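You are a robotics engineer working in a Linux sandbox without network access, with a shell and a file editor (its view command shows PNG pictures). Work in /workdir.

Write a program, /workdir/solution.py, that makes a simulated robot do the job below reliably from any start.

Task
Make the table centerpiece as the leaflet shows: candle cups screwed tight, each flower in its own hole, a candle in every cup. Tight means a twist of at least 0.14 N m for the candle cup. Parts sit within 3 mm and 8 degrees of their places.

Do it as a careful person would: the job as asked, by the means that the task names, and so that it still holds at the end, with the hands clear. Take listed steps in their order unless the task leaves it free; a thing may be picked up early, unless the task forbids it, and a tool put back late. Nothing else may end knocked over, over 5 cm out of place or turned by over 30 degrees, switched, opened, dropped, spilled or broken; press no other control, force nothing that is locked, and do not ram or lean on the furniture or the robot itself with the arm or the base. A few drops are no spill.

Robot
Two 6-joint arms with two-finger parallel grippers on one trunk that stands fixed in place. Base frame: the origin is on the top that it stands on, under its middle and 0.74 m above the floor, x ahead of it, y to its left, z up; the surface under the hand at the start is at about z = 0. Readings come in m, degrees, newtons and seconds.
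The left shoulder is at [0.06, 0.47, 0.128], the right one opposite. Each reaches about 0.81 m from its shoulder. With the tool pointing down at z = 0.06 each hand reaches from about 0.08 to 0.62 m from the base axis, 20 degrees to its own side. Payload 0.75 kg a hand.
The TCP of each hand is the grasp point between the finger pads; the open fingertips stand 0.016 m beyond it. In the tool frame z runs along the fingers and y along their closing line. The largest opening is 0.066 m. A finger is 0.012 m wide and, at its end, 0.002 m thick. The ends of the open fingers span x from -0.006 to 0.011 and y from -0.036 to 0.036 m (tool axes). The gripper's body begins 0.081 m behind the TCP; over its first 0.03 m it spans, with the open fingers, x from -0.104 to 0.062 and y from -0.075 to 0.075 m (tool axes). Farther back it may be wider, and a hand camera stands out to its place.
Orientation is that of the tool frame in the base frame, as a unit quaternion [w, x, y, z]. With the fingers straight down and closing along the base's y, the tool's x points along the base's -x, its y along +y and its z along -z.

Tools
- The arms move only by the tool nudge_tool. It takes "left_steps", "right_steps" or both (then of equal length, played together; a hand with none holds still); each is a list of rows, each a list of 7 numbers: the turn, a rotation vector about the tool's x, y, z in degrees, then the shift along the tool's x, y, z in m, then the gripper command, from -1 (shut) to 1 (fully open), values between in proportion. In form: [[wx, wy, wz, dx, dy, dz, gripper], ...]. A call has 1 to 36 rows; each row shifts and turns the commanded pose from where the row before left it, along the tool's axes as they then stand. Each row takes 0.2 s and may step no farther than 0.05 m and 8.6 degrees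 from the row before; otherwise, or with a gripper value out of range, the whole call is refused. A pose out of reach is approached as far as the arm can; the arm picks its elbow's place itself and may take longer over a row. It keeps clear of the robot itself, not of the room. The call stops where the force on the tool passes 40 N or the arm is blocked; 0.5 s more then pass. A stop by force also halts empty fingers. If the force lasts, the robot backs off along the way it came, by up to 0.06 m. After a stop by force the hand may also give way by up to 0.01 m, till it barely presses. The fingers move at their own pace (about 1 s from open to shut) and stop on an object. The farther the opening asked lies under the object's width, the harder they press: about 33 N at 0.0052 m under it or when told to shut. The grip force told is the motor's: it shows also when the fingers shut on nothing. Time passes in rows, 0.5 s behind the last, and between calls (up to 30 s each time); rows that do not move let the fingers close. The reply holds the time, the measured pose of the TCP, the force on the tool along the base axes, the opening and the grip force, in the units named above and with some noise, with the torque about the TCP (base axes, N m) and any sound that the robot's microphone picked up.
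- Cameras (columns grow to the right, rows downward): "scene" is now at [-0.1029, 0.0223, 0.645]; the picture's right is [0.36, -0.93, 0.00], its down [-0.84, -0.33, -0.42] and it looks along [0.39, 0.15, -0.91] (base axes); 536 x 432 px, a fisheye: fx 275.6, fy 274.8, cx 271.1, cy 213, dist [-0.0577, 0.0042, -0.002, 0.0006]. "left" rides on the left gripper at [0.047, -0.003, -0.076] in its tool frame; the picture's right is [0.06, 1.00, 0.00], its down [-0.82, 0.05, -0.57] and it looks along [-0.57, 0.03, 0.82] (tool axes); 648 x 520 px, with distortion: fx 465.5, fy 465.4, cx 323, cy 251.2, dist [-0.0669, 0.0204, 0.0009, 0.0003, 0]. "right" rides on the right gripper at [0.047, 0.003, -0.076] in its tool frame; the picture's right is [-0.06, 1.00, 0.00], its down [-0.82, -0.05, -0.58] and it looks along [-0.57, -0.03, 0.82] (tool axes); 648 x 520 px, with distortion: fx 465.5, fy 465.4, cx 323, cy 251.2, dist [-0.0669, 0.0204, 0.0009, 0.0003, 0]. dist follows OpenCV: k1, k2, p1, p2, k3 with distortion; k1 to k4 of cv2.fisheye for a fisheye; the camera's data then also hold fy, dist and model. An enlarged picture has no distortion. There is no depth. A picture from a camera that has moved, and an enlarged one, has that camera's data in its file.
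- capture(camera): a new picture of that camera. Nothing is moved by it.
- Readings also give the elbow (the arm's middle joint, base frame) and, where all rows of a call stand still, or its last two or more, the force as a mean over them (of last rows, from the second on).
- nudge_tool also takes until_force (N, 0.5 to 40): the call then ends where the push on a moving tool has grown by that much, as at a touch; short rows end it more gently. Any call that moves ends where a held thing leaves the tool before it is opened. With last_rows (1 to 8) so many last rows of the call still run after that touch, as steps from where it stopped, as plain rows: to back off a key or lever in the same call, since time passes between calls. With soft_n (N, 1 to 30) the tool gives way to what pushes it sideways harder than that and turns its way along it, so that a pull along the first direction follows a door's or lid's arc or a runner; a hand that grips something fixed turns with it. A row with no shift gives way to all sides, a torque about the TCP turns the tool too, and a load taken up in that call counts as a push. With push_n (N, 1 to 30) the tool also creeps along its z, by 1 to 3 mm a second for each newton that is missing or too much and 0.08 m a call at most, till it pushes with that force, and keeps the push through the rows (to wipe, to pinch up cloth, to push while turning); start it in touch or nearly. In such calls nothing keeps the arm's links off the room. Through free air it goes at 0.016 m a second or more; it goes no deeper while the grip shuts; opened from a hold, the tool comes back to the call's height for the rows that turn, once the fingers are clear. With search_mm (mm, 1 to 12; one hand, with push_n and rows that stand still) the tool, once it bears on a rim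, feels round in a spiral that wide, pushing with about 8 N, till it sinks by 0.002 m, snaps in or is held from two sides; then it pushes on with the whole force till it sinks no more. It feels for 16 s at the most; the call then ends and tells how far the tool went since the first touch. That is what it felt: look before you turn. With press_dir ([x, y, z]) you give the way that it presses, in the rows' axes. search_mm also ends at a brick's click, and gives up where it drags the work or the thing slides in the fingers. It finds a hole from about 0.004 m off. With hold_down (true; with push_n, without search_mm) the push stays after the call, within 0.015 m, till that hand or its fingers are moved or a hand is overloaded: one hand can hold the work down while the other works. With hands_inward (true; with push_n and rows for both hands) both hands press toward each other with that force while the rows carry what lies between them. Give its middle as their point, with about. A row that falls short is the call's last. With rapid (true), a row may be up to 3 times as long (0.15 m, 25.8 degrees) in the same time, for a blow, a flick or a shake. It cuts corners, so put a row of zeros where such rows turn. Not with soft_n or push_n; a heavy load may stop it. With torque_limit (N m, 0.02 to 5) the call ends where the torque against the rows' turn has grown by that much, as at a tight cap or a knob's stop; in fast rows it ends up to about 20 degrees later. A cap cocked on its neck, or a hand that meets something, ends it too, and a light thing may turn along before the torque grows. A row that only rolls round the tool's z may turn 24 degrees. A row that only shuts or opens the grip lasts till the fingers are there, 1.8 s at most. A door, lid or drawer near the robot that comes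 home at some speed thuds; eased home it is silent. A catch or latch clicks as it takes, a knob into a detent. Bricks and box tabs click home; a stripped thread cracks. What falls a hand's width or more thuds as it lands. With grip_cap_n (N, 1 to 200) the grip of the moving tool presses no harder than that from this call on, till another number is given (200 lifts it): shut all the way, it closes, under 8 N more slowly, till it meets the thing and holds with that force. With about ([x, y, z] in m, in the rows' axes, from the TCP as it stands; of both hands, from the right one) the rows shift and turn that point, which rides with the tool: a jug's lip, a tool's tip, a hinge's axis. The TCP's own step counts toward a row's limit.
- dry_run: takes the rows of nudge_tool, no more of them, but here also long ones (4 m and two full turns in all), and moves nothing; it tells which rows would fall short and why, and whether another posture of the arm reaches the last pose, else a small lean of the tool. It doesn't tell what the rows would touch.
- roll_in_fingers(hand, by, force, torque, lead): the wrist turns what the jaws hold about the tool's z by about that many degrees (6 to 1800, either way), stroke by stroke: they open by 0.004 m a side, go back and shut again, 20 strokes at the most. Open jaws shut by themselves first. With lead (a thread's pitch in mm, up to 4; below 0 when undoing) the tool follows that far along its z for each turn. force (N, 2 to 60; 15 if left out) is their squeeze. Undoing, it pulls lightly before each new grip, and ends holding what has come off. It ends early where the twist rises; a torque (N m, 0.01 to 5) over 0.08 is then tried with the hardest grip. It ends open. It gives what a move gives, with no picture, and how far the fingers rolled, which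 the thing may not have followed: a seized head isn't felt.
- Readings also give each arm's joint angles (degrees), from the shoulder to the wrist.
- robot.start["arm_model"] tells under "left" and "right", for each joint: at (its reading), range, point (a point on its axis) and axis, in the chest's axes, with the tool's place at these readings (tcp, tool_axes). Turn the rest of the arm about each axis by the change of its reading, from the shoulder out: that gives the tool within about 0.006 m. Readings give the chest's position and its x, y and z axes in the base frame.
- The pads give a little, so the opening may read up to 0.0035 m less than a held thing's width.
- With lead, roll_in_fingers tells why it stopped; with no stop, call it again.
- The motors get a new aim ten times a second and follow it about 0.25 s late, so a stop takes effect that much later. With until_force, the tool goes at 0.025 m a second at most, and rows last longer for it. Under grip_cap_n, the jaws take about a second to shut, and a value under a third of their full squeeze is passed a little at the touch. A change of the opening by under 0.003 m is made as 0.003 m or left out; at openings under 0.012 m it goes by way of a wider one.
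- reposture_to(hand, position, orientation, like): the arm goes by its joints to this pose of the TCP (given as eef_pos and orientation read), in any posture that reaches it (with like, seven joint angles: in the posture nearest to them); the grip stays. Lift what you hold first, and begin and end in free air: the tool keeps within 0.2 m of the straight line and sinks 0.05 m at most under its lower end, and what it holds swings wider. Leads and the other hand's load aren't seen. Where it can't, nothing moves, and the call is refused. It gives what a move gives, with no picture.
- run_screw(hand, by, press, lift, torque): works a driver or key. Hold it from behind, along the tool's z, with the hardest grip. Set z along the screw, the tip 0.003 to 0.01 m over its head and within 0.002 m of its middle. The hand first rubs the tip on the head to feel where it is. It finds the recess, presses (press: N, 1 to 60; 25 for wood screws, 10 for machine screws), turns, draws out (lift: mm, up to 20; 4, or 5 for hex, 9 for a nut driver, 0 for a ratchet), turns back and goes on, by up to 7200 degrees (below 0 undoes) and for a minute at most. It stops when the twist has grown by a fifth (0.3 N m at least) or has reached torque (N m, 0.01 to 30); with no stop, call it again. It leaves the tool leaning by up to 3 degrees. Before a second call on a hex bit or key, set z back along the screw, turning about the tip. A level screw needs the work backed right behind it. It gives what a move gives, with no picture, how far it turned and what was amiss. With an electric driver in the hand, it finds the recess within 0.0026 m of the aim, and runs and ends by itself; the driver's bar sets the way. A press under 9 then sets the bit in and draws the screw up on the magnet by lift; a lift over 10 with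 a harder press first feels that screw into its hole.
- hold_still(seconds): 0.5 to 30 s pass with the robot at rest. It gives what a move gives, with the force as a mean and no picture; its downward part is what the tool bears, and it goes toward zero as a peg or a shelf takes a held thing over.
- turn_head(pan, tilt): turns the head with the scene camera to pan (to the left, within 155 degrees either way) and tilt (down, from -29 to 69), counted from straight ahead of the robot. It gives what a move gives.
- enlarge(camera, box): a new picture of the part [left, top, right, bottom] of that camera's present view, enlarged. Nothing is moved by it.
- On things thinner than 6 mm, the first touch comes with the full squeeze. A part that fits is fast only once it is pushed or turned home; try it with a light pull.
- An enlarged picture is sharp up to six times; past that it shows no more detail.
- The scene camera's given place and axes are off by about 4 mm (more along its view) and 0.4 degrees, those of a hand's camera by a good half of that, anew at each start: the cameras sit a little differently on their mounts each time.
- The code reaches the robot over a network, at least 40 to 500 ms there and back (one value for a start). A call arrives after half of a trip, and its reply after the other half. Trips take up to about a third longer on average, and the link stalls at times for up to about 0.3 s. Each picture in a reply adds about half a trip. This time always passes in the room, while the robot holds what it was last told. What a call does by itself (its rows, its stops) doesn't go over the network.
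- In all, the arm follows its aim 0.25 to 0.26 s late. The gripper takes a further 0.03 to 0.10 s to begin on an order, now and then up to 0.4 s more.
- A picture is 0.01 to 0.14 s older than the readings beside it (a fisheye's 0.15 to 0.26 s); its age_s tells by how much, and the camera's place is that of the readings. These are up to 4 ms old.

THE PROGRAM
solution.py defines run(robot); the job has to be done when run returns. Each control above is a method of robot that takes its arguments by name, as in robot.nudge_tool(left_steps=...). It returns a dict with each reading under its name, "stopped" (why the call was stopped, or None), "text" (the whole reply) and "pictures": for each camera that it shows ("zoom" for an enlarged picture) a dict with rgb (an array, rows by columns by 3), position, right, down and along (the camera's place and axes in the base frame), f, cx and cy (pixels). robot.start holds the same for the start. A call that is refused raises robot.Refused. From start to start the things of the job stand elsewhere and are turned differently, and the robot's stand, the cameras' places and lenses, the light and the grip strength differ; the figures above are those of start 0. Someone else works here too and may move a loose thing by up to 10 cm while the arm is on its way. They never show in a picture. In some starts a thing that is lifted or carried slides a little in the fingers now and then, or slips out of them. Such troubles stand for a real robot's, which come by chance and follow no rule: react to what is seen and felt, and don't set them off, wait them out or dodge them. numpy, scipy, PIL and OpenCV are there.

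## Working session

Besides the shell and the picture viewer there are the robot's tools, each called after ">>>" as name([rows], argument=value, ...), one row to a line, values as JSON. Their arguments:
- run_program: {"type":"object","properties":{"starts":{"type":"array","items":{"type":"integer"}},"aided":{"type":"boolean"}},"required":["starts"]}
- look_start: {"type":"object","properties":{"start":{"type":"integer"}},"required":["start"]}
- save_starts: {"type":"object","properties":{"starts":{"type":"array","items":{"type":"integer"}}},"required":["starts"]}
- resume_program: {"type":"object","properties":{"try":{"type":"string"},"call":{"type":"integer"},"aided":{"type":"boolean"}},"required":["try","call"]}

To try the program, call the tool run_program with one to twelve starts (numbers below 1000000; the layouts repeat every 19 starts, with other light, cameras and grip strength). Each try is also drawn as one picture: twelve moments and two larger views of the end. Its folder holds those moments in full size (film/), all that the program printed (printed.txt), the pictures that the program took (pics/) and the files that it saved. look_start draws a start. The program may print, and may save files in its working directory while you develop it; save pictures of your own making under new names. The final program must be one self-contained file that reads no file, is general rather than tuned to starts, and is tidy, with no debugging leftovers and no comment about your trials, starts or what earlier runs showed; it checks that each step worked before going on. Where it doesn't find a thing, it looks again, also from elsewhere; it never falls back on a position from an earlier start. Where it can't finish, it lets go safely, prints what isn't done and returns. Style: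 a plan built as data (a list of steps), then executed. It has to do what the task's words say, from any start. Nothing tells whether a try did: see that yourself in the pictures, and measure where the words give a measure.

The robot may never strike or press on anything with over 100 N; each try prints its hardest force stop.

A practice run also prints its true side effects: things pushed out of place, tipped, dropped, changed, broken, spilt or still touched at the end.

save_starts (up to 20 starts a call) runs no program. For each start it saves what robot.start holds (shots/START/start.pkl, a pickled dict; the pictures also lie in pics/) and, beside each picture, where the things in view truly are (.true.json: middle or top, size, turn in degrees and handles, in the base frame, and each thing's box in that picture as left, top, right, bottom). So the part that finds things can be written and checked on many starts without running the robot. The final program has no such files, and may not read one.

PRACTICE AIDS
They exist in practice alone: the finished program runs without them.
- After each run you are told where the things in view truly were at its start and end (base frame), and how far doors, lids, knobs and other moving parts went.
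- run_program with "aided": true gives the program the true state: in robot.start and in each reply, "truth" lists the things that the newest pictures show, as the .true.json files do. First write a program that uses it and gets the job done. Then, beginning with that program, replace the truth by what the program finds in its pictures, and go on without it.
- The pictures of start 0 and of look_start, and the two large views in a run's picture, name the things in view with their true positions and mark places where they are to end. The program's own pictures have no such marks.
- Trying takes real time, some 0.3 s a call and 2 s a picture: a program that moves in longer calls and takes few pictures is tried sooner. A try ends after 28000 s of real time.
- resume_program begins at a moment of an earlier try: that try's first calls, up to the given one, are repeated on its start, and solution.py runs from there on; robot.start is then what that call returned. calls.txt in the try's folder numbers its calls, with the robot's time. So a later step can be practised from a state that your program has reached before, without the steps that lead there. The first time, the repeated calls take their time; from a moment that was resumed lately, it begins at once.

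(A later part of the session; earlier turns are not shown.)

```bash
cd /workdir && cat src/40_planter.py src/60_motion.py src/70_survey.py
```

```text
# ---------------------------------------------------------------- the planter

MOSS_HEIGHT = 0.045
PLANTER_HALF = np.array([0.177, 0.085])
HOLES = np.array([(0.068 * column, 0.05 * row, 0) for row in (-1, 1) for column in range(-2, 3)])
MAP_HALF, MAP_STEP = np.array([0.2, 0.11]), 0.0005


def moss_mask(rgb):
    red, green, blue = np.moveaxis(log_colour(rgb), -1, 0)
    return (green - red > 0.0) & (green - blue > 0.3)


def moss_grain(rgb):
    shade = np.log(rgb[..., :2].astype(np.float32).mean(-1) + 4)
    return cv2.GaussianBlur(shade, (0, 0), 1.2) - cv2.GaussianBlur(shade, (0, 0), 10)


def map_points(pixels):
    flat = np.asarray(pixels, float) * MAP_STEP - MAP_HALF
    return np.concatenate([flat, 0 * flat[..., :1]], -1)


def rough_planter(picture):
    """The pose of the moss (up to a half turn) from a picture of the whole table, or None."""
    plane, half, step = shift([0.32, 0, MOSS_HEIGHT]), np.array([0.4, 0.55]), 0.002
    moss = morph(morph(moss_mask(picture.flatten(plane, half, step)), cv2.MORPH_CLOSE, 1), cv2.MORPH_OPEN, 4)
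    for pixels in blobs(moss, 0.02 / step ** 2):
        centre, sides, angle = cv2.minAreaRect(pixels.astype(np.float32))
        if np.abs(np.sort(sides)[::-1] * step - 2 * PLANTER_HALF + 0.015).max() < 0.03:
            angle += 90 * (sides[1] > sides[0])
            return plane @ shift([*(np.array(centre) * step - half), 0]) @ turn(2, angle * DEG)
    return None


def find_rings(picture, pose):
    """The brass rings of the holes near that pose: their places on the planter and in the picture."""
    colour = log_colour(picture.flatten(pose, MAP_HALF, MAP_STEP))
    colour -= np.median(colour[100:-100, 100:-100], (0, 1))
    other = morph((colour[..., 0] - colour[..., 1] > 0.16) | (colour[..., 1] < -0.8), cv2.MORPH_CLOSE, 3)
    pairs = []
    for pixels in blobs(other, 300):
        point = map_points(pixels.mean(0))
        hole = HOLES[np.argmin(length(HOLES - point))]
        if np.abs(np.ptp(pixels, axis=0) * MAP_STEP - 0.014).max() < 0.004 and length(hole - point) < 0.015:
            pairs.append((hole, picture.project(carry(pose, point))))
    return [np.array(column) for column in zip(*pairs)] if len(pairs) >= 8 else None


def fit_camera(picture, points, pixels, pose, prior=None):
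    """The camera pose near that one under which the points fall on the pixels."""
    def misses(vector):
        miss = (picture.project(points, pose @ from_vector(vector)) - pixels).ravel()
        return miss if prior is None else np.concatenate([miss / 0.3, vector / prior])
    return pose @ from_vector(least_squares(misses, np.zeros(6), loss="soft_l1", max_nfev=30).x)


class Planter:
    """The planter's pose (on the moss, the bow toward -y) and a map of the moss to find it by."""

    def __init__(self, picture, pose, rings):
        self.seen_from = fit_camera(picture, *rings, invert(pose) @ picture.pose)
        self.grain = moss_grain(picture.flatten(np.eye(4), MAP_HALF, MAP_STEP, self.seen_from))
        self.pose = pose

    def turn_round(self):
        self.pose = self.pose @ turn(2, np.pi)
        self.grain = np.ascontiguousarray(self.grain[::-1, ::-1])

    def matches(self, picture, camera, reach, half):
        flat = picture.flatten(np.eye(4), MAP_HALF, MAP_STEP, camera)
        grain, size = moss_grain(flat), 2 * half + 1
        pure = cv2.blur(moss_mask(flat).astype(np.float32), (size, size)) > 0.96
        spots = np.argwhere(pure[70:-70:12, 70:-70:12]) * 12 + 70
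        pairs = []
        for row, column in spots[::max(1, len(spots) // 160)]:
            top, left = max(row - half - reach, 0), max(column - half - reach, 0)
            fit = cv2.matchTemplate(self.grain[top:row + half + reach + 1, left:column + half + reach + 1],
                                    grain[row - half:row + half + 1, column - half:column + half + 1],
                                    cv2.TM_CCOEFF_NORMED)
            _, best, _, (i, j) = cv2.minMaxLoc(fit)
            if best > 0.62 and 0 < i < fit.shape[1] - 1 and 0 < j < fit.shape[0] - 1:
                before, after = np.array([fit[j, i - 1], fit[j - 1, i]]), np.array([fit[j, i + 1], fit[j + 1, i]])
                fine = 0.5 * (before - after) / np.minimum(before + after - 2 * best, -1e-6)
                pairs.append([(column, row), fine + (left + half + i, top + half + j)])
        return np.array(pairs, np.float32).reshape(-1, 2, 2)

    def locate(self, picture):
        """The camera's pose in the planter's axes and the moss points that tell it, or None."""
        camera = invert(self.pose) @ picture.pose
        for reach, half, slack in ((64, 20, 4.0), (10, 14, 1.5), (4, 14, 1.0)):
            pairs = self.matches(picture, camera, reach, half)
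            if len(pairs) < 12:
                return None
            agree = cv2.findHomography(pairs[:, 0].copy(), pairs[:, 1].copy(), cv2.RANSAC, slack)[1]
            pairs = pairs[agree.ravel() > 0] if agree is not None else pairs[:0]
            if len(pairs) < 12:
                return None
            points = map_points(pairs[:, 1])
            camera = fit_camera(picture, points, picture.project(map_points(pairs[:, 0]), camera), camera,
                                prior=np.array([3 * DEG] * 3 + [0.015] * 3))
        return camera, points


def calibrate(arms, sightings, pose):
    """Sets joint offsets and camera mounts from sightings of the planter; gives its pose and the worst miss."""
    spread = np.array([2 * DEG] * 6 + [0.25 * DEG] * 3 + [0.0015] * 3)

    def planter_at(vector):
        return pose @ shift([vector[0], vector[1], 0]) @ turn(2, vector[2])

    def misses(vector):
        parts = []
        for arm, own in zip(arms, vector[3:].reshape(-1, 12)):
            told, told_q, camera, middle = (np.array(column) for column in zip(*sightings[arm.side]))
            eye = arm.corrected(told, told_q, own[:6]) @ arm.mount @ from_vector(own[6:])
            miss = shift(-middle) @ invert(planter_at(vector)) @ eye @ invert(camera) @ shift(middle)
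            parts.append((to_vector(miss) / ([0.12 * DEG] * 3 + [0.4 * MM] * 3)).ravel())
        return np.concatenate(parts + [(vector[3:].reshape(-1, 12) / spread).ravel()])

    fit = least_squares(misses, np.zeros(3 + 12 * len(arms)), loss="soft_l1", f_scale=2, x_scale=0.01, max_nfev=40)
    for arm, own in zip(arms, fit.x[3:].reshape(-1, 12)):
        arm.offset, arm.mount_error = own[:6], from_vector(own[6:])
    return planter_at(fit.x), fit.fun[:-12 * len(arms)]


# ---------------------------------------------------------------- room to move

def box_gap(pose, half, balls):
    outside = np.abs(carry(invert(pose), balls[..., :3])) - half
    return length(np.maximum(outside, 0)) + np.minimum(outside.max(-1), 0) - balls[..., 3]


def ball_gap(balls, others):
    """For each of the balls, the gap to the nearest of the others."""
    a, b = balls[..., :3], others[..., :3]
    square = (a * a).sum(-1)[..., None] + (b * b).sum(-1)[..., None, :] - 2 * a @ np.swapaxes(b, -1, -2)
    return (np.sqrt(np.maximum(square, 0)) - others[..., None, :, 3]).min(-1) - balls[..., 3]


class Room:
    """What the arms have to keep clear of."""

    def __init__(self, arms):
        self.posts = [((0, 0), 0.052, 0.12), ((-0.01, 0), 0.04, 0.6), ((-0.05, 0), 0.1, (0.56, 0.8))]
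        self.own_boxes = []
        for arm in arms:
            self.posts += [(arm.shoulder[:2], 0.11, 0.014), (arm.shoulder[:2], 0.068, 0.1),
                           (arm.shoulder[:2], 0.045, 0.17)]
            self.own_boxes.append((shift([arm.shoulder[0] - 0.13, arm.shoulder[1], 0]), np.array([0.07, 0.045, 0.085])))
        self.unknown = [(shift([0.4, 0, 0]), np.array([0.4, 0.7, 0.14])), (shift([0.75, 0, 0]), np.array([0.19, 0.4, 0.32]))]
        self.boxes = []
        self.planter = None
        self.things = []

    def solids(self):
        planter = [] if self.planter is None else [
            (self.planter.pose @ shift(-UP * MOSS_HEIGHT), np.append(PLANTER_HALF, MOSS_HEIGHT + 0.002))]
        return self.own_boxes + self.unknown + self.boxes + planter

    def gaps(self, balls, without=(), floor=0.0, extra=None):
        """For each ball, the gap to the nearest surface."""
        x, y, z, radius = np.moveaxis(balls, -1, 0)
        gap = np.minimum(z - floor, np.minimum(0.78 - x, 0.7 - np.abs(y))) - radius
        for (centre_x, centre_y), width, height in self.posts:
            bottom, top = height if isinstance(height, tuple) else (-1, height)
            side, end = np.hypot(x - centre_x, y - centre_y) - width, np.maximum(z - top, bottom - z)
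            outside = np.hypot(np.maximum(side, 0), np.maximum(end, 0)) + np.minimum(np.maximum(side, end), 0)
            gap = np.minimum(gap, outside - radius)
        for pose, half in self.solids():
            gap = np.minimum(gap, box_gap(pose, half, balls))
        others = [thing.balls() for thing in self.things if not thing.holder and thing not in without]
        others = np.concatenate(others + [np.zeros((0, 4)) if extra is None else extra])
        low, high = balls[..., :3].reshape(-1, 3).min(0), balls[..., :3].reshape(-1, 3).max(0)
        others = others[((others[:, :3] > low - 0.13) & (others[:, :3] < high + 0.13)).all(1)]
        return np.minimum(gap, ball_gap(balls, others)) if len(others) else gap

    def in_sight(self, origins, point, without=()):
        """Whether nothing stands between the origins and the point."""
        share = np.array([0.012, 0.02, 0.03, 0.045, 0.06, 0.08, 0.1, 0.125, 0.15])[:, None]
        steps = point + unit(origins - point)[..., None, :] * share
        return self.gaps(np.concatenate([steps, 0 * steps[..., :1]], -1), without).min(-1)


# ---------------------------------------------------------------- moving and looking

class Body:
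    """The robot's controls: moves that keep clear of the room, and pictures with true poses."""

    def __init__(self, robot):
        self.robot = robot
        self.arms = [Arm(side, robot.start) for side in ("left", "right")]
        self.room = Room(self.arms)
        self.scene_lens = robot.start["pictures"]["scene"]
        self.scene_error = np.eye(4)
        self.chance = np.random.default_rng(0)

    def other(self, arm):
        return self.arms[arm is self.arms[0]]

    def call(self, control, **arguments):
        try:
            reply = getattr(self.robot, control)(**arguments)
        except self.robot.Refused as refusal:
            raise Setback(f"{control} was refused: {refusal}") from None
        if "left_eef_pos" in reply:
            for arm in self.arms:
                arm.read(reply)
        return reply

    def turn_head(self, pan, tilt):
        self.call("turn_head", pan=pan, tilt=tilt)
        self.scene_lens = self.call("capture", camera="scene")["pictures"]["scene"]

    def picture(self, arm=None, points=None):
        """A picture of the points (else of the whole view) by that arm's camera (else by the head's)."""
        lens = self.scene_lens if arm is None else arm.lens
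        pose = camera_pose(lens) @ self.scene_error if arm is None else arm.pose @ arm.eye
        box = [0, 0, *lens["rgb"].shape[1::-1]] if points is None else lens_box(lens, pose, points)
        data = self.call("enlarge", camera="scene" if arm is None else arm.side, box=box)["pictures"]["zoom"]
        if arm is None:
            return Picture(data, camera_pose(data) @ self.scene_error)
        told = camera_pose(data) @ invert(arm.mount)
        picture = Picture(data, arm.corrected(told, arm.told_q, arm.offset) @ arm.eye)
        picture.told = told
        return picture

    def reset_aim(self, arm):
        """Makes the commanded pose known again; rows only count from it."""
        x, y, z, w = Rotation.from_matrix(arm.told[:3, :3]).as_quat()
        aim, like = arm.told, np.insert(arm.told_q * arm.signs / DEG, 2, 0)
        try:
            reply = self.call("reposture_to", hand=arm.side, position=aim[:3, 3].tolist(),
                              orientation=[float(w), float(x), float(y), float(z)], like=like.tolist())
        except Setback:
            return
        arm.aim, arm.aim_known = aim, not reply["stopped"]

    def send(self, arm, aims, **options):
        """Commands these poses one after the other; gives why the robot stopped, if it did."""
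        rows, last = [], arm.aim
        for aim in aims:
            step = to_vector(invert(last) @ aim)
            count = int(max(length(step[:3]) / (8.5 * DEG), length(step[3:]) / 0.049)) + 1
            for part in last @ from_vector(step * np.arange(1, count + 1)[:, None] / count):
                step = to_vector(invert(last) @ part)
                rows.append(([*(step[:3] / DEG).tolist(), *step[3:].tolist(), arm.grip], part))
                last = part
        for first in range(0, len(rows), 36):
            chunk = rows[first:first + 36]
            reply = self.call("nudge_tool", **{arm.side + "_steps": [row for row, _ in chunk]}, **options)
            arm.aim = chunk[-1][1]
            if reply["stopped"] or np.abs(arm.lag()).max() > 7 * DEG:
                arm.aim, arm.aim_known = arm.told, False
                return reply["stopped"] or "the arm fell short of its aim"
        return None

    def follow(self, arm, path, local=False):
        """Takes the joints along the path, leading each by the lag of its friction."""
        start, lag = arm.q, arm.lag()
        steps = np.diff(path, axis=0, prepend=start[None])
        headings, heading, run = [], arm.heading, np.zeros(6)
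        for step in steps:
            new = np.where(np.abs(step) > 0.02 * DEG, np.sign(step), heading)
            run, heading = np.where(new == heading, run, 0) + np.abs(step), new
            headings.append(heading)
        headings = np.array(headings)
        leads = arm.expected_lag(path, headings)
        if local:
            leads = lag + 0.85 * (leads - arm.expected_lag(start, arm.heading))
        stopped = self.send(arm, arm.tool(path - arm.offset + leads))
        arm.heading = heading
        if stopped:
            raise Setback(stopped)
        if arm.aim_known and not local:
            arm.learn_lag(run > 2.5 * DEG)

    def set_grip(self, arm, opening, force=200):
        arm.grip = float(np.clip(2 * opening / FULL_OPENING - 1, -1, 1))
        self.send(arm, [arm.aim], grip_cap_n=force)

    def clearance(self, arm, q, opening=None, load=None, without=(), floor=0.0, alone=False):
        """The arm's least gap to the room and (unless alone) to the other arm as it stands."""
        other = self.other(arm)
        extra = None if alone else other.balls(other.q)
        return self.room.gaps(arm.balls(q, opening, load), without, floor, extra).min(-1)

    def leg(self, arm, start, end, step=0.04):
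        """Joints along a straight line between two postures, a row apart."""
        poses = arm.tool(np.linspace(start, end, 13))
        moves = to_vector(invert(poses[:-1]) @ poses[1:])
        rows = max(length(moves[:, :3]).max() / (7.5 * DEG), length(moves[:, 3:]).max() / step)
        return np.linspace(start, end, int(12 * rows) + 2)[1:]

    def route(self, arm, goal):
        """Postures to pass on a clear way to the goal, or None."""
        start, floor = arm.q, 0.05
        ends = np.array([start, goal])
        end_gaps, end_points = self.clearance(arm, ends, floor=floor), arm.tool(ends)[:, :3, 3]

        def free(a, b):
            q = np.linspace(a, b, int(np.abs((b - a) * [3, 3, 2, 1.5, 1.5, 1]).max() / (5 * DEG)) + 3)
            away = length(arm.tool(q)[:, None, :3, 3] - end_points)
            need = np.minimum((end_gaps - 0.003 + 0.25 * away).min(1), 0.022)
            return all((self.clearance(arm, q[part], floor=floor) >= need[part]).all()
                       for part in (slice(2, None, 5), slice(None)) if len(q[part]))

        if free(start, goal):
            return [goal]
        raised = []
        for q in ends:
            lifted, ok = arm.solve(shift(UP * np.array([0.05, 0.1, 0.16])[:, None]) @ arm.tool(q))
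            backed = q + np.array([8, 16, 28])[:, None] * DEG * np.array([0, -1, 0.3, 0, 0, 0])
            ways = [way for way in (*lifted[ok], *backed[arm.allows(backed)]) if np.abs(way - q).max() < 60 * DEG]
            raised.append([q] + [way for way in ways if free(q, way)])
        pairs = sorted(itertools.product(*raised), key=lambda pair: travel(start, pair[0]) + travel(pair[1], goal))
        for a, b in pairs[1:16]:
            if free(a, b):
                return [a, b, goal]
        for spread in (15, 30, 50):
            vias = start + self.chance.uniform(0, 1, (150, 6)) * (goal - start)
            vias += self.chance.normal([0, -0.7, 0, 0, 0, 0], 1, (150, 6)) * spread * DEG
            vias = vias[arm.allows(vias)]
            vias = vias[self.clearance(arm, vias, floor=floor) > 0.03] if len(vias) else vias
            for via in sorted(vias, key=lambda q: travel(start, q) + travel(q, goal))[:25]:
                a = next((q for q in raised[0] if free(q, via)), None)
                b = None if a is None else next((q for q in raised[1] if free(via, q)), None)
                if b is not None:
                    return [a, via, b, goal]
        return None

    def go(self, arm, goal):
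        """Moves through free air to a posture."""
        if not arm.aim_known and self.clearance(arm, arm.q) > 0.02:
            self.reset_aim(arm)
        stops = self.route(arm, goal)
        if stops is None:
            raise Setback("no clear way for the " + arm.side + " arm")
        legs = [self.leg(arm, a, b) for a, b in zip([arm.q] + stops, stops) if np.abs(a - b).max() > 0.01 * DEG]
        if legs:
            self.follow(arm, np.concatenate([np.concatenate([leg, leg[-1:]]) for leg in legs])[:-1])
        if not arm.aim_known:
            self.reset_aim(arm)

    def slide(self, arm, pose, step=0.012):
        """Moves the tool along a straight line to a pose close by."""
        here, q = arm.pose, arm.q
        move = to_vector(invert(here) @ pose)
        count = int(max(length(move[3:]) / step, length(move[:3]) / (6 * DEG))) + 1
        path = []
        for part in here @ from_vector(move * np.arange(1, count + 1)[:, None] / count):
            q = q + (arm.solve(part)[0] - q + np.pi) % (2 * np.pi) - np.pi
            path.append(q)
        if np.abs(np.diff([arm.q] + path, axis=0)).max() > 30 * DEG:
            raise Setback("the " + arm.side + " arm cannot follow a straight line there")
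        self.follow(arm, np.array(path), local=True)

    def settle(self, arm, pose, point=(0, 0, 0), across=0.7 * MM, lengthwise=1.5 * MM, axis=UP, tries=7):
        """Brings a point of the tool exactly to where it lies in that pose; gives whether it got there."""
        for attempt in range(tries + 1):
            miss, tilt = carry(pose, point) - carry(arm.pose, point), to_vector(pose @ invert(arm.pose))[:3]
            weights = np.eye(3) / across + np.outer(axis, axis) * (1 / lengthwise - 1 / across)
            if length(weights @ miss) < 1 and length(tilt) < 1.5 * DEG:
                return True
            if attempt == tries:
                return False
            q = arm.q
            nudged = arm.tool(q + 1e-4 * np.eye(6))
            effect = np.concatenate([weights @ (carry(nudged, point) - carry(arm.tool(q), point)).T,
                                     to_vector(nudged @ invert(arm.tool(q)))[:, :3].T / (2 * DEG)]) / 1e-4
            wanted = np.concatenate([weights @ miss, tilt / (2 * DEG)])
            best = None
            for still in ([], [1], [2], [1, 2]):
                stiffness = np.full(6, 1 / (4 * DEG))
                stiffness[still] = 1e6
                step = np.linalg.solve(effect.T @ effect + np.diag(stiffness ** 2), effect.T @ wanted)
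                reverses = (step * arm.heading < -0.02 * DEG) @ [0.1, 1.2, 0.8, 0.1, 0.1, 0]
                cost = length(effect @ step - wanted) + 0.5 * reverses
                if best is None or cost < best[0]:
                    best = cost, step
            self.follow(arm, (q + best[1])[None], local=True)

    def park(self, arm):
        """Takes the arm to the side, out of the head's view of the table and the other arm's way."""
        home = arm.solve(shift([arm.shoulder[0] + 0.2, arm.shoulder[1], 0.3]) @ turn(1, np.pi))[0]
        home[5] = np.clip(arm.q[5], -40 * DEG, 40 * DEG)
        if np.abs(arm.q - home)[:5].max() > 6 * DEG:
            self.go(arm, home)

    def viewpoints(self, arm, point, distances, leans):
        """Postures from which the hand camera looks at the point past its fingers, with the camera's places."""
        distance, lean, heading, roll = mesh(distances, leans, np.arange(0, 360, 30) * DEG, np.arange(0, 360, 30) * DEG)
        camera = (shift(point) @ turn(2, heading) @ turn(1, np.pi - lean) @ turn(2, roll)
                  @ shift(-UP * distance[:, None]) @ turn(0, -8 * DEG))
        q, ok = arm.solve(camera @ invert(arm.eye))
        return q[ok], camera[ok, :3, 3]


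def travel(start, end):
    """A measure of the time that a move between two postures takes."""
    return length((end - start) * [1.6, 1.6, 1.2, 1, 1, 0.8])


# ---------------------------------------------------------------- getting to know the place

def corners(centre, half):
    return centre + np.stack(mesh(*[(-1, 1)] * 3), 1) * half


class Surveyor(Body):
    """Finds the planter, calibrates the robot on it and keeps the map of the table."""

    def find_planter(self):
        for pan, tilt in ((0, 60), (12, 52), (-12, 66)):
            self.turn_head(pan, tilt)
            pose = rough_planter(self.picture(points=corners([0.3, 0, 0], [0.3, 0.42, 0])))
            if pose is not None:
                picture = self.picture(points=carry(pose, corners(0, [0.19, 0.1, 0])))
                rings = find_rings(picture, pose)
                if rings is not None:
                    self.room.planter = Planter(picture, pose, rings)
                    return picture, rings
        raise Setback("the planter was not found")

    def sight_planter(self, arm, count):
        """Looks at the planter from postures that differ as much as they can."""
        planter, options = self.room.planter, []
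        for x in (-0.08, 0, 0.08):
            options.append(self.viewpoints(arm, carry(planter.pose, [x, 0, 0]), (0.24, 0.33), DEG * np.array([15, 32, 48]))[0])
        options = self.chance.permutation(np.concatenate(options))[:500]
        options = options[(self.clearance(arm, options) > 0.03) & (arm.strain(options) < 0.5)]
        scaled, chosen = options * [2, 2, 2, 1.5, 1.5, 0.6], [0]
        for _ in range(min(count, len(options)) - 1):
            chosen.append(np.argmax(length(scaled[:, None] - scaled[chosen]).min(1)))
        left, found = list(options[chosen]), []
        while left:
            goal = left.pop(int(np.argmin(travel(arm.q, np.array(left)))))
            try:
                self.go(arm, goal)
            except Setback:
                continue
            picture = self.picture(arm)
            located = planter.locate(picture)
            if located is not None and len(located[1]) >= 40:
                found.append((picture, (picture.told, arm.told_q, located[0], located[1].mean(0))))
        self.park(arm)
        return found

    def get_ready(self):
        for arm in self.arms:
            self.reset_aim(arm)
            self.park(arm)
        picture, rings = self.find_planter()
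        planter, found = self.room.planter, {}
        for arm in self.arms:
            found[arm.side] = self.sight_planter(arm, 9)
            if len(found[arm.side]) < 6:
                found[arm.side] += self.sight_planter(arm, 9)
            if len(found[arm.side]) < 4:
                raise Setback("the " + arm.side + " camera could not be calibrated")
        sightings = {side: [sighting for _, sighting in views] for side, views in found.items()}
        planter.pose, misses = calibrate(self.arms, sightings, planter.pose)
        self.scene_error = invert(picture.pose) @ fit_camera(
            picture, carry(planter.pose, rings[0]), rings[1], picture.pose, np.array([0.4 * DEG] * 3 + [0.005] * 3))
        views = [view for side in found for view in found[side]]
        for view, sighting in views:
            view.pose = planter.pose @ sighting[2]
        note("calib", misses=misses, sightings=sightings, arms=[(a.offset, a.mount_error) for a in self.arms], planter=planter.pose, scene=self.scene_error)
        return [view for view, _ in views]
```

```bash
cd /workdir && cat dev/harness.py dev/exp4.py dev/fake.py build.py dev/plot.py mont.py
```

```text
# ---- dev harness
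import os, pickle, signal, sys, time, traceback
_LOG = []
_T0 = time.time()
_ST = {"n": 0, "t": 0.0, "body": None}
def note(tag, **data):
    _LOG.append(dict(tag=tag, n=_ST["n"], t=_ST["t"], **data))
def say(*a):
    np.set_printoptions(suppress=True, precision=4, linewidth=200)
    with open("log.txt", "a") as f:
        print(f"[{_ST['n']} {_ST['t']:.0f}s {time.time()-_T0:.0f}r]", *a, file=f)
def _save():
    pickle.dump(_LOG, open("log.pkl", "wb"))
def _dog(*a):
    print("WATCHDOG", flush=True); say("WATCHDOG", "".join(traceback.format_stack()[-6:])); _save(); os._exit(3)
class _Spy:
    def __init__(self, robot):
        self._r, self.start, self.Refused = robot, robot.start, robot.Refused
    def __getattr__(self, name):
        def f(**k):
            try:
                r = getattr(self._r, name)(**k)
            except self.Refused as e:
                say("REFUSED", name, e); raise
            _ST["n"] += 1; _ST["t"] = r.get("time", _ST["t"]); _ST["last"] = r
            note("call", name=name, k=k, r={a: b for a, b in r.items() if a != "pictures"})
            if r.get("stopped"): say("STOPPED", r["stopped"])
            s = [l for l in r["text"].split("\n") if "sound" in l or "heard" in l or "microphone" in l]
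            if s: say("SOUND", s)
            return r
        return f
_picture = Body.picture
def _spy_picture(self, arm=None, points=None):
    p = _picture(self, arm, points); p.n = _ST["n"]; p.truth = _ST["last"].get("truth")
    note("pic", cam=arm.side if arm else "scene", pose=p.pose, f=p.focus, c=p.centre, truth=p.truth,
         arms=[(a.q, a.opening) for a in self.arms])
    return p
Body.picture = _spy_picture
_follow = Body.follow
def _spy_follow(self, arm, path, local=False):
    q0 = arm.q; _follow(self, arm, path, local)
    note("follow", side=arm.side, q0=q0, goal=path[-1], q=arm.q, lag=arm.lag(), heading=arm.heading, local=local, rows=len(path), known=arm.aim_known)
Body.follow = _spy_follow
def run(robot):
    signal.signal(signal.SIGALRM, _dog); signal.alarm(LIMIT)
    try:
        main(_Spy(robot))
    except Exception:
        say(traceback.format_exc()); print(traceback.format_exc()[-600:])
    say("end"); _save()
LIMIT=700
def main(robot):
    b=Surveyor(robot)
    b.get_ready()
    c=[e for e in _LOG if e['tag']=='calib'][0];m=c['misses'].reshape(-1,6)
    say('views',len(m),'rms',m.std(0),'max',abs(m).max(0))
    for a in b.arms:say(a.offset/DEG,to_vector(a.mount_error)*[57.3,57.3,57.3,1e3,1e3,1e3])
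    say('planter',b.room.planter.pose[:3,3],np.arctan2(*b.room.planter.pose[1::-1,0])/DEG,'scene',to_vector(b.scene_error)*[57.3,57.3,57.3,1e3,1e3,1e3])
    truth={}
    for x in(.14,.48):
        for y in(.42,0,-.42):
            p=b.picture(points=corners([x,y,0],[.19,.23,0]))
            for t in p.truth:truth[tuple(t['centre'])]=t
    b.picture(points=corners([.66,.05,.1],[.03,.25,.1]))
    note('truth',things=list(truth.values()))
    T=[t for t in truth.values() if 'pick' in t['name'] or 'candle' in t['name']]
    odd=[t for t in T if 'pick' in t['name'] and t['tilt'] not in(71,90)]
    rest=[T[i] for i in np.random.default_rng(int(abs(T[0]['centre'][0])*1e4)).permutation(len(T)) if T[i] not in odd]
    T=(odd+rest)[:6]
    for arm in b.arms:
        for t in T:
            P=np.array(t['centre'])
            if (P[1]>0)!=(arm.side=='left'):continue
            prev=None
            for k in range(2):
                q,eye=b.viewpoints(arm,P,(.27,),DEG*np.array([10,25,40]))
                ok=(b.clearance(arm,q)>.015)&(arm.strain(q)<.6) if len(q) else []
                if prev is not None and len(q):ok&=angle_between(eye-P,prev-P)>30*DEG
                if not np.any(ok):say('no view',t['name'],P);break
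                i=np.argmin(travel(arm.q,q)+100*~ok);prev=eye[i]
                try:b.go(arm,q[i])
                except Setback as e:say(e);break
                p=b.picture(arm,corners(P,[.055,.055,.03]));note('look',thing=t,k=k)
        for k in range(3):
            P=carry(b.room.planter.pose,[0,0,.17]);q,eye=b.viewpoints(arm,P,(.12,),DEG*np.array([40,55]))
            ok=(b.clearance(arm,q)>.03)&(arm.strain(q)<.5)&(arm.tool(q)[:,2,2]<-.85)
            if not ok.any():break
            g=b.chance.choice(q[ok]);b.go(arm,g);G=arm.tool(g);n=_ST['n'];pt=[.02,0,.05];e=[]
            for dz in(.03,.01,.005):
                G=shift([0,0,-dz])@G
                if not arm.solve(G)[1]:break
                b.slide(arm,G);e0=carry(G,pt)-carry(arm.pose,pt);n=_ST['n'];r=b.settle(arm,G,pt);say('settle',dz,e0*1e3,r,_ST['n']-n,(carry(G,pt)-carry(arm.pose,pt))*1e3)
        b.park(arm)
import pickle,sys,numpy as np
sys.path.insert(0,'/workdir/dev')
from sol import *
import sol
class R:
    Refused=KeyError
    def __init__(s,i):s.start=pickle.load(open(f'/workdir/shots/{i}/start.pkl','rb'))
if __name__=='__main__':
  for i in range(19):
    b=Surveyor(R(i));t=time.time();o=[]
    for a in b.arms:
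        home=a.solve(shift([a.shoulder[0]+.2,a.shoulder[1],.3])@turn(1,np.pi))[0];r=b.route(a,home)
        o+=[round(float(b.clearance(a,a.q)),3),None if r is None else len(r),np.round(np.abs(a.tool(a.q)-a.told).max(),5),np.round(a.crook/DEG,2)]
    print(i,*o,round(time.time()-t,2))
import glob,sys,re
s=''.join(open(f).read() for f in sorted(glob.glob('/workdir/src/*.py')))
if len(sys.argv)>1:
    s=s.replace('def run(robot):','def real_run(robot):')+open('/workdir/dev/harness.py').read()+'\n'+open(sys.argv[1]).read()
    open('/workdir/dev/sol.py','w').write(s)
else:
    s=''.join(l for l in s.splitlines(True) if not re.match(r'\s*(note|say)\(',l))
open('/workdir/solution.py','w').write(s.rstrip('\n')+'\n')
compile(s,'solution.py','exec');print(len(s.splitlines()),'lines')
import cv2,numpy as np
def panel(series,title='',w=300,h=240,line=False):
    im=np.full((h,w,3),255,np.uint8);X=np.concatenate([np.ravel(s[0]) for s in series]);Y=np.concatenate([np.ravel(s[1]) for s in series])
    x0,x1,y0,y1=X.min(),X.max()+1e-9,Y.min(),Y.max()+1e-9
    f=lambda x,y:(int(35+(x-x0)/(x1-x0)*(w-45)),int(h-20-(y-y0)/(y1-y0)*(h-40)))
    cv2.line(im,f(x0,0),f(x1,0),(200,200,200));cv2.line(im,f(0,y0),f(0,y1),(200,200,200))
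    for x,y,c in series:
        P=[f(a,b) for a,b in zip(np.ravel(x),np.ravel(y))]
        for p in P:cv2.circle(im,p,2,c,-1)
        if line:cv2.polylines(im,[np.array(P)],False,c)
    for t,p in((f'{y1:.2f}',(0,24)),(f'{y0:.2f}',(0,h-20)),(f'{x0:.2f}',(30,h-4)),(f'{x1:.2f}',(w-45,h-4)),(title,(60,12))):cv2.putText(im,t,p,0,.38,(0,0,0))
    return im
def sheet(P,cols,out):
    while len(P)%cols:P.append(P[0]*0+255)
    cv2.imwrite(out,np.vstack([np.hstack(P[i:i+cols]) for i in range(0,len(P),cols)]))
import sys,cv2,numpy as np
def mont(files,out,cols=3,scale=1.0,labels=None):
    ims=[cv2.imread(f) if isinstance(f,str) else f for f in files]
    ims=[cv2.resize(i,None,fx=scale,fy=scale,interpolation=cv2.INTER_AREA if scale<1 else cv2.INTER_CUBIC) for i in ims]
    h=max(i.shape[0] for i in ims);w=max(i.shape[1] for i in ims)
    rows=(len(ims)+cols-1)//cols
    M=np.zeros((rows*h,cols*w,3),np.uint8)
    for k,i in enumerate(ims):
        r,c=divmod(k,cols);M[r*h:r*h+i.shape[0],c*w:c*w+i.shape[1]]=i
        t=labels[k] if labels else (files[k].split('/')[-1] if isinstance(files[k],str) else str(k))
        cv2.putText(M,t,(c*w+3,r*h+14),0,0.5,(0,255,255),1,cv2.LINE_AA)
    cv2.imwrite(out,M)
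if __name__=='__main__':
    mont(sys.argv[4:],sys.argv[1],int(sys.argv[2]),float(sys.argv[3]))
```

>>> run_program(starts=[2], aided=true)

```text
start 2: the program ran to its end; ended at 267 s after 213 calls; force stops 0; side effects: none; picture: runs/011_start2/film.png
truly, at the start (base frame, m): moss planter middle [0.36, -0.03, 0.028], turned -90.0 degrees; rose pick middle [0.227, 0.1, 0.013], turned 157.0 degrees; marigold pick middle [0.203, -0.169, 0.019], turned 41.0 degrees; hydrangea pick middle [0.222, -0.029, 0.02], turned 38.0 degrees; marigold pick middle [0.483, -0.101, 0.019], turned -73.0 degrees; rose pick middle [0.544, -0.253, 0.013], turned 158.0 degrees; rose pick middle [0.066, 0.167, 0.013], turned 16.0 degrees; hydrangea pick middle [0.386, -0.501, 0.02], turned -116.0 degrees; marigold pick middle [0.309, 0.455, 0.019], turned -30.0 degrees; hydrangea pick middle [0.179, -0.28, 0.02], turned -21.0 degrees; rose pick middle [0.198, -0.488, 0.013], turned 10.0 degrees; taper candle middle [0.49, 0.359, 0.071], turned -100.0 degrees; taper candle middle [0.48, 0.3, 0.071], turned -100.0 degrees; taper candle middle [0.47, 0.24, 0.071], turned -100.0 degrees; candle cup middle [0.41, -0.252, 0.02], turned -90.0 degrees; candle cup middle [0.525, -0.354, 0.02], turned 30.0 degrees
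truly, at the end (base frame, m): moss planter middle [0.36, -0.03, 0.028], turned -90.0 degrees; rose pick middle [0.227, 0.1, 0.013], turned 157.0 degrees; marigold pick middle [0.203, -0.169, 0.019], turned 41.0 degrees; hydrangea pick middle [0.222, -0.029, 0.02], turned 38.0 degrees; marigold pick middle [0.483, -0.101, 0.019], turned -73.0 degrees; rose pick middle [0.544, -0.253, 0.013], turned 158.0 degrees; rose pick middle [0.066, 0.167, 0.013], turned 16.0 degrees; hydrangea pick middle [0.386, -0.501, 0.02], turned -116.0 degrees; marigold pick middle [0.309, 0.455, 0.019], turned -30.0 degrees; hydrangea pick middle [0.179, -0.28, 0.02], turned -21.0 degrees; rose pick middle [0.198, -0.488, 0.013], turned 10.0 degrees; taper candle middle [0.49, 0.359, 0.071], turned -100.0 degrees; taper candle middle [0.48, 0.3, 0.071], turned -100.0 degrees; taper candle middle [0.47, 0.24, 0.071], turned -100.0 degrees; candle cup middle [0.41, -0.252, 0.02], turned -90.0 degrees; candle cup middle [0.525, -0.354, 0.02], turned 30.0 degrees
```

```bash
cd /workdir && cat runs/011_start2/log.txt; ls runs/011_start2/pics | wc -l; ls runs/011_start2/pics | head -8
```

```text
[48 97s 85r] views 18 rms [1.2189 1.3539 1.0726 0.8945 0.3775 1.0545] max [3.8632 2.293  2.3532 1.5935 0.7375 3.2231]
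[48 97s 85r] [-0.4571  0.14   -0.2085  1.3307  1.3587 -2.2027] [-0.0195  0.1258  0.0775 -1.0682  1.6512 -1.066 ]
[48 97s 85r] [-0.7878 -0.2778  0.1481  2.7854  0.6199 -0.4156] [0.1858 0.0736 0.009  1.3396 0.3424 0.9564]
[48 97s 85r] planter [ 0.3573 -0.0285  0.045 ] 89.98343374027843 scene [-0.0723  0.0552  0.0317 -1.23    1.8355  6.0931]
[72 123s 112r] settle 0.03 [-1.4012 -1.2113  3.4577] False 7 [ 1.3826 -0.4315 -0.7471]
[80 129s 118r] settle 0.01 [-0.7512  1.5808 -3.2629] False 7 [-0.8177 -0.0312 -0.2446]
[88 136s 123r] settle 0.005 [ 2.0931 -0.8511  3.2549] False 7 [ 0.8187 -0.7504  1.634 ]
[97 144s 130r] settle 0.03 [1.7817 0.6584 1.6612] False 7 [1.3318 1.0952 1.3049]
[105 151s 135r] settle 0.01 [-1.3706 -0.1335 -2.2742] False 7 [ 1.5856 -0.0168 -0.0161]
[111 156s 139r] settle 0.005 [-3.9097 -0.443  -1.1022] True 5 [-0.0751  0.6085  0.4844]
[117 164s 145r] settle 0.03 [-0.4766 -1.994   2.6096] True 4 [ 0.0769  0.0024 -1.2856]
[120 166s 147r] settle 0.01 [ 0.7307  0.7583 -4.691 ] True 2 [0.4823 0.506  0.0153]
[125 171s 150r] settle 0.005 [ 0.077  -0.481   2.3099] True 4 [-0.4217 -0.4091  0.2899]
[151 209s 182r] settle 0.03 [-2.4682  0.5537  2.7234] False 7 [ 0.2427 -1.2739 -0.2492]
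[159 215s 187r] settle 0.01 [-3.3617 -0.0087 -3.8382] False 7 [-1.2111  1.051   0.3232]
[167 222s 191r] settle 0.005 [ 1.9228 -0.1504  2.9942] False 7 [-0.955   0.3872 -0.3888]
[176 231s 198r] settle 0.03 [ 0.2434 -0.3886  2.9511] False 7 [3.3513 0.4472 1.4454]
[184 238s 203r] settle 0.01 [-4.1719 -1.0838 -4.2548] False 7 [1.6992 0.0877 1.7083]
[192 244s 208r] settle 0.005 [-1.8032  0.2143 -1.7603] False 7 [ 2.7717 -0.7628  0.6345]
[196 249s 211r] settle 0.03 [-0.7801 -0.273   1.4789] True 2 [0.3763 0.0537 0.7775]
[204 256s 216r] settle 0.01 [-1.479   1.0369 -0.821 ] False 7 [ 1.7585 -1.9638 -0.778 ]
[212 263s 221r] settle 0.005 [-2.6259  0.6611 -3.4795] True 7 [ 0.3336 -0.5494 -0.0669]
[213 267s 224r] end
86
000_left.json
000_left.png
000_right.json
000_right.png
000_scene.json
000_scene.png
007_scene.json
007_scene.png
```

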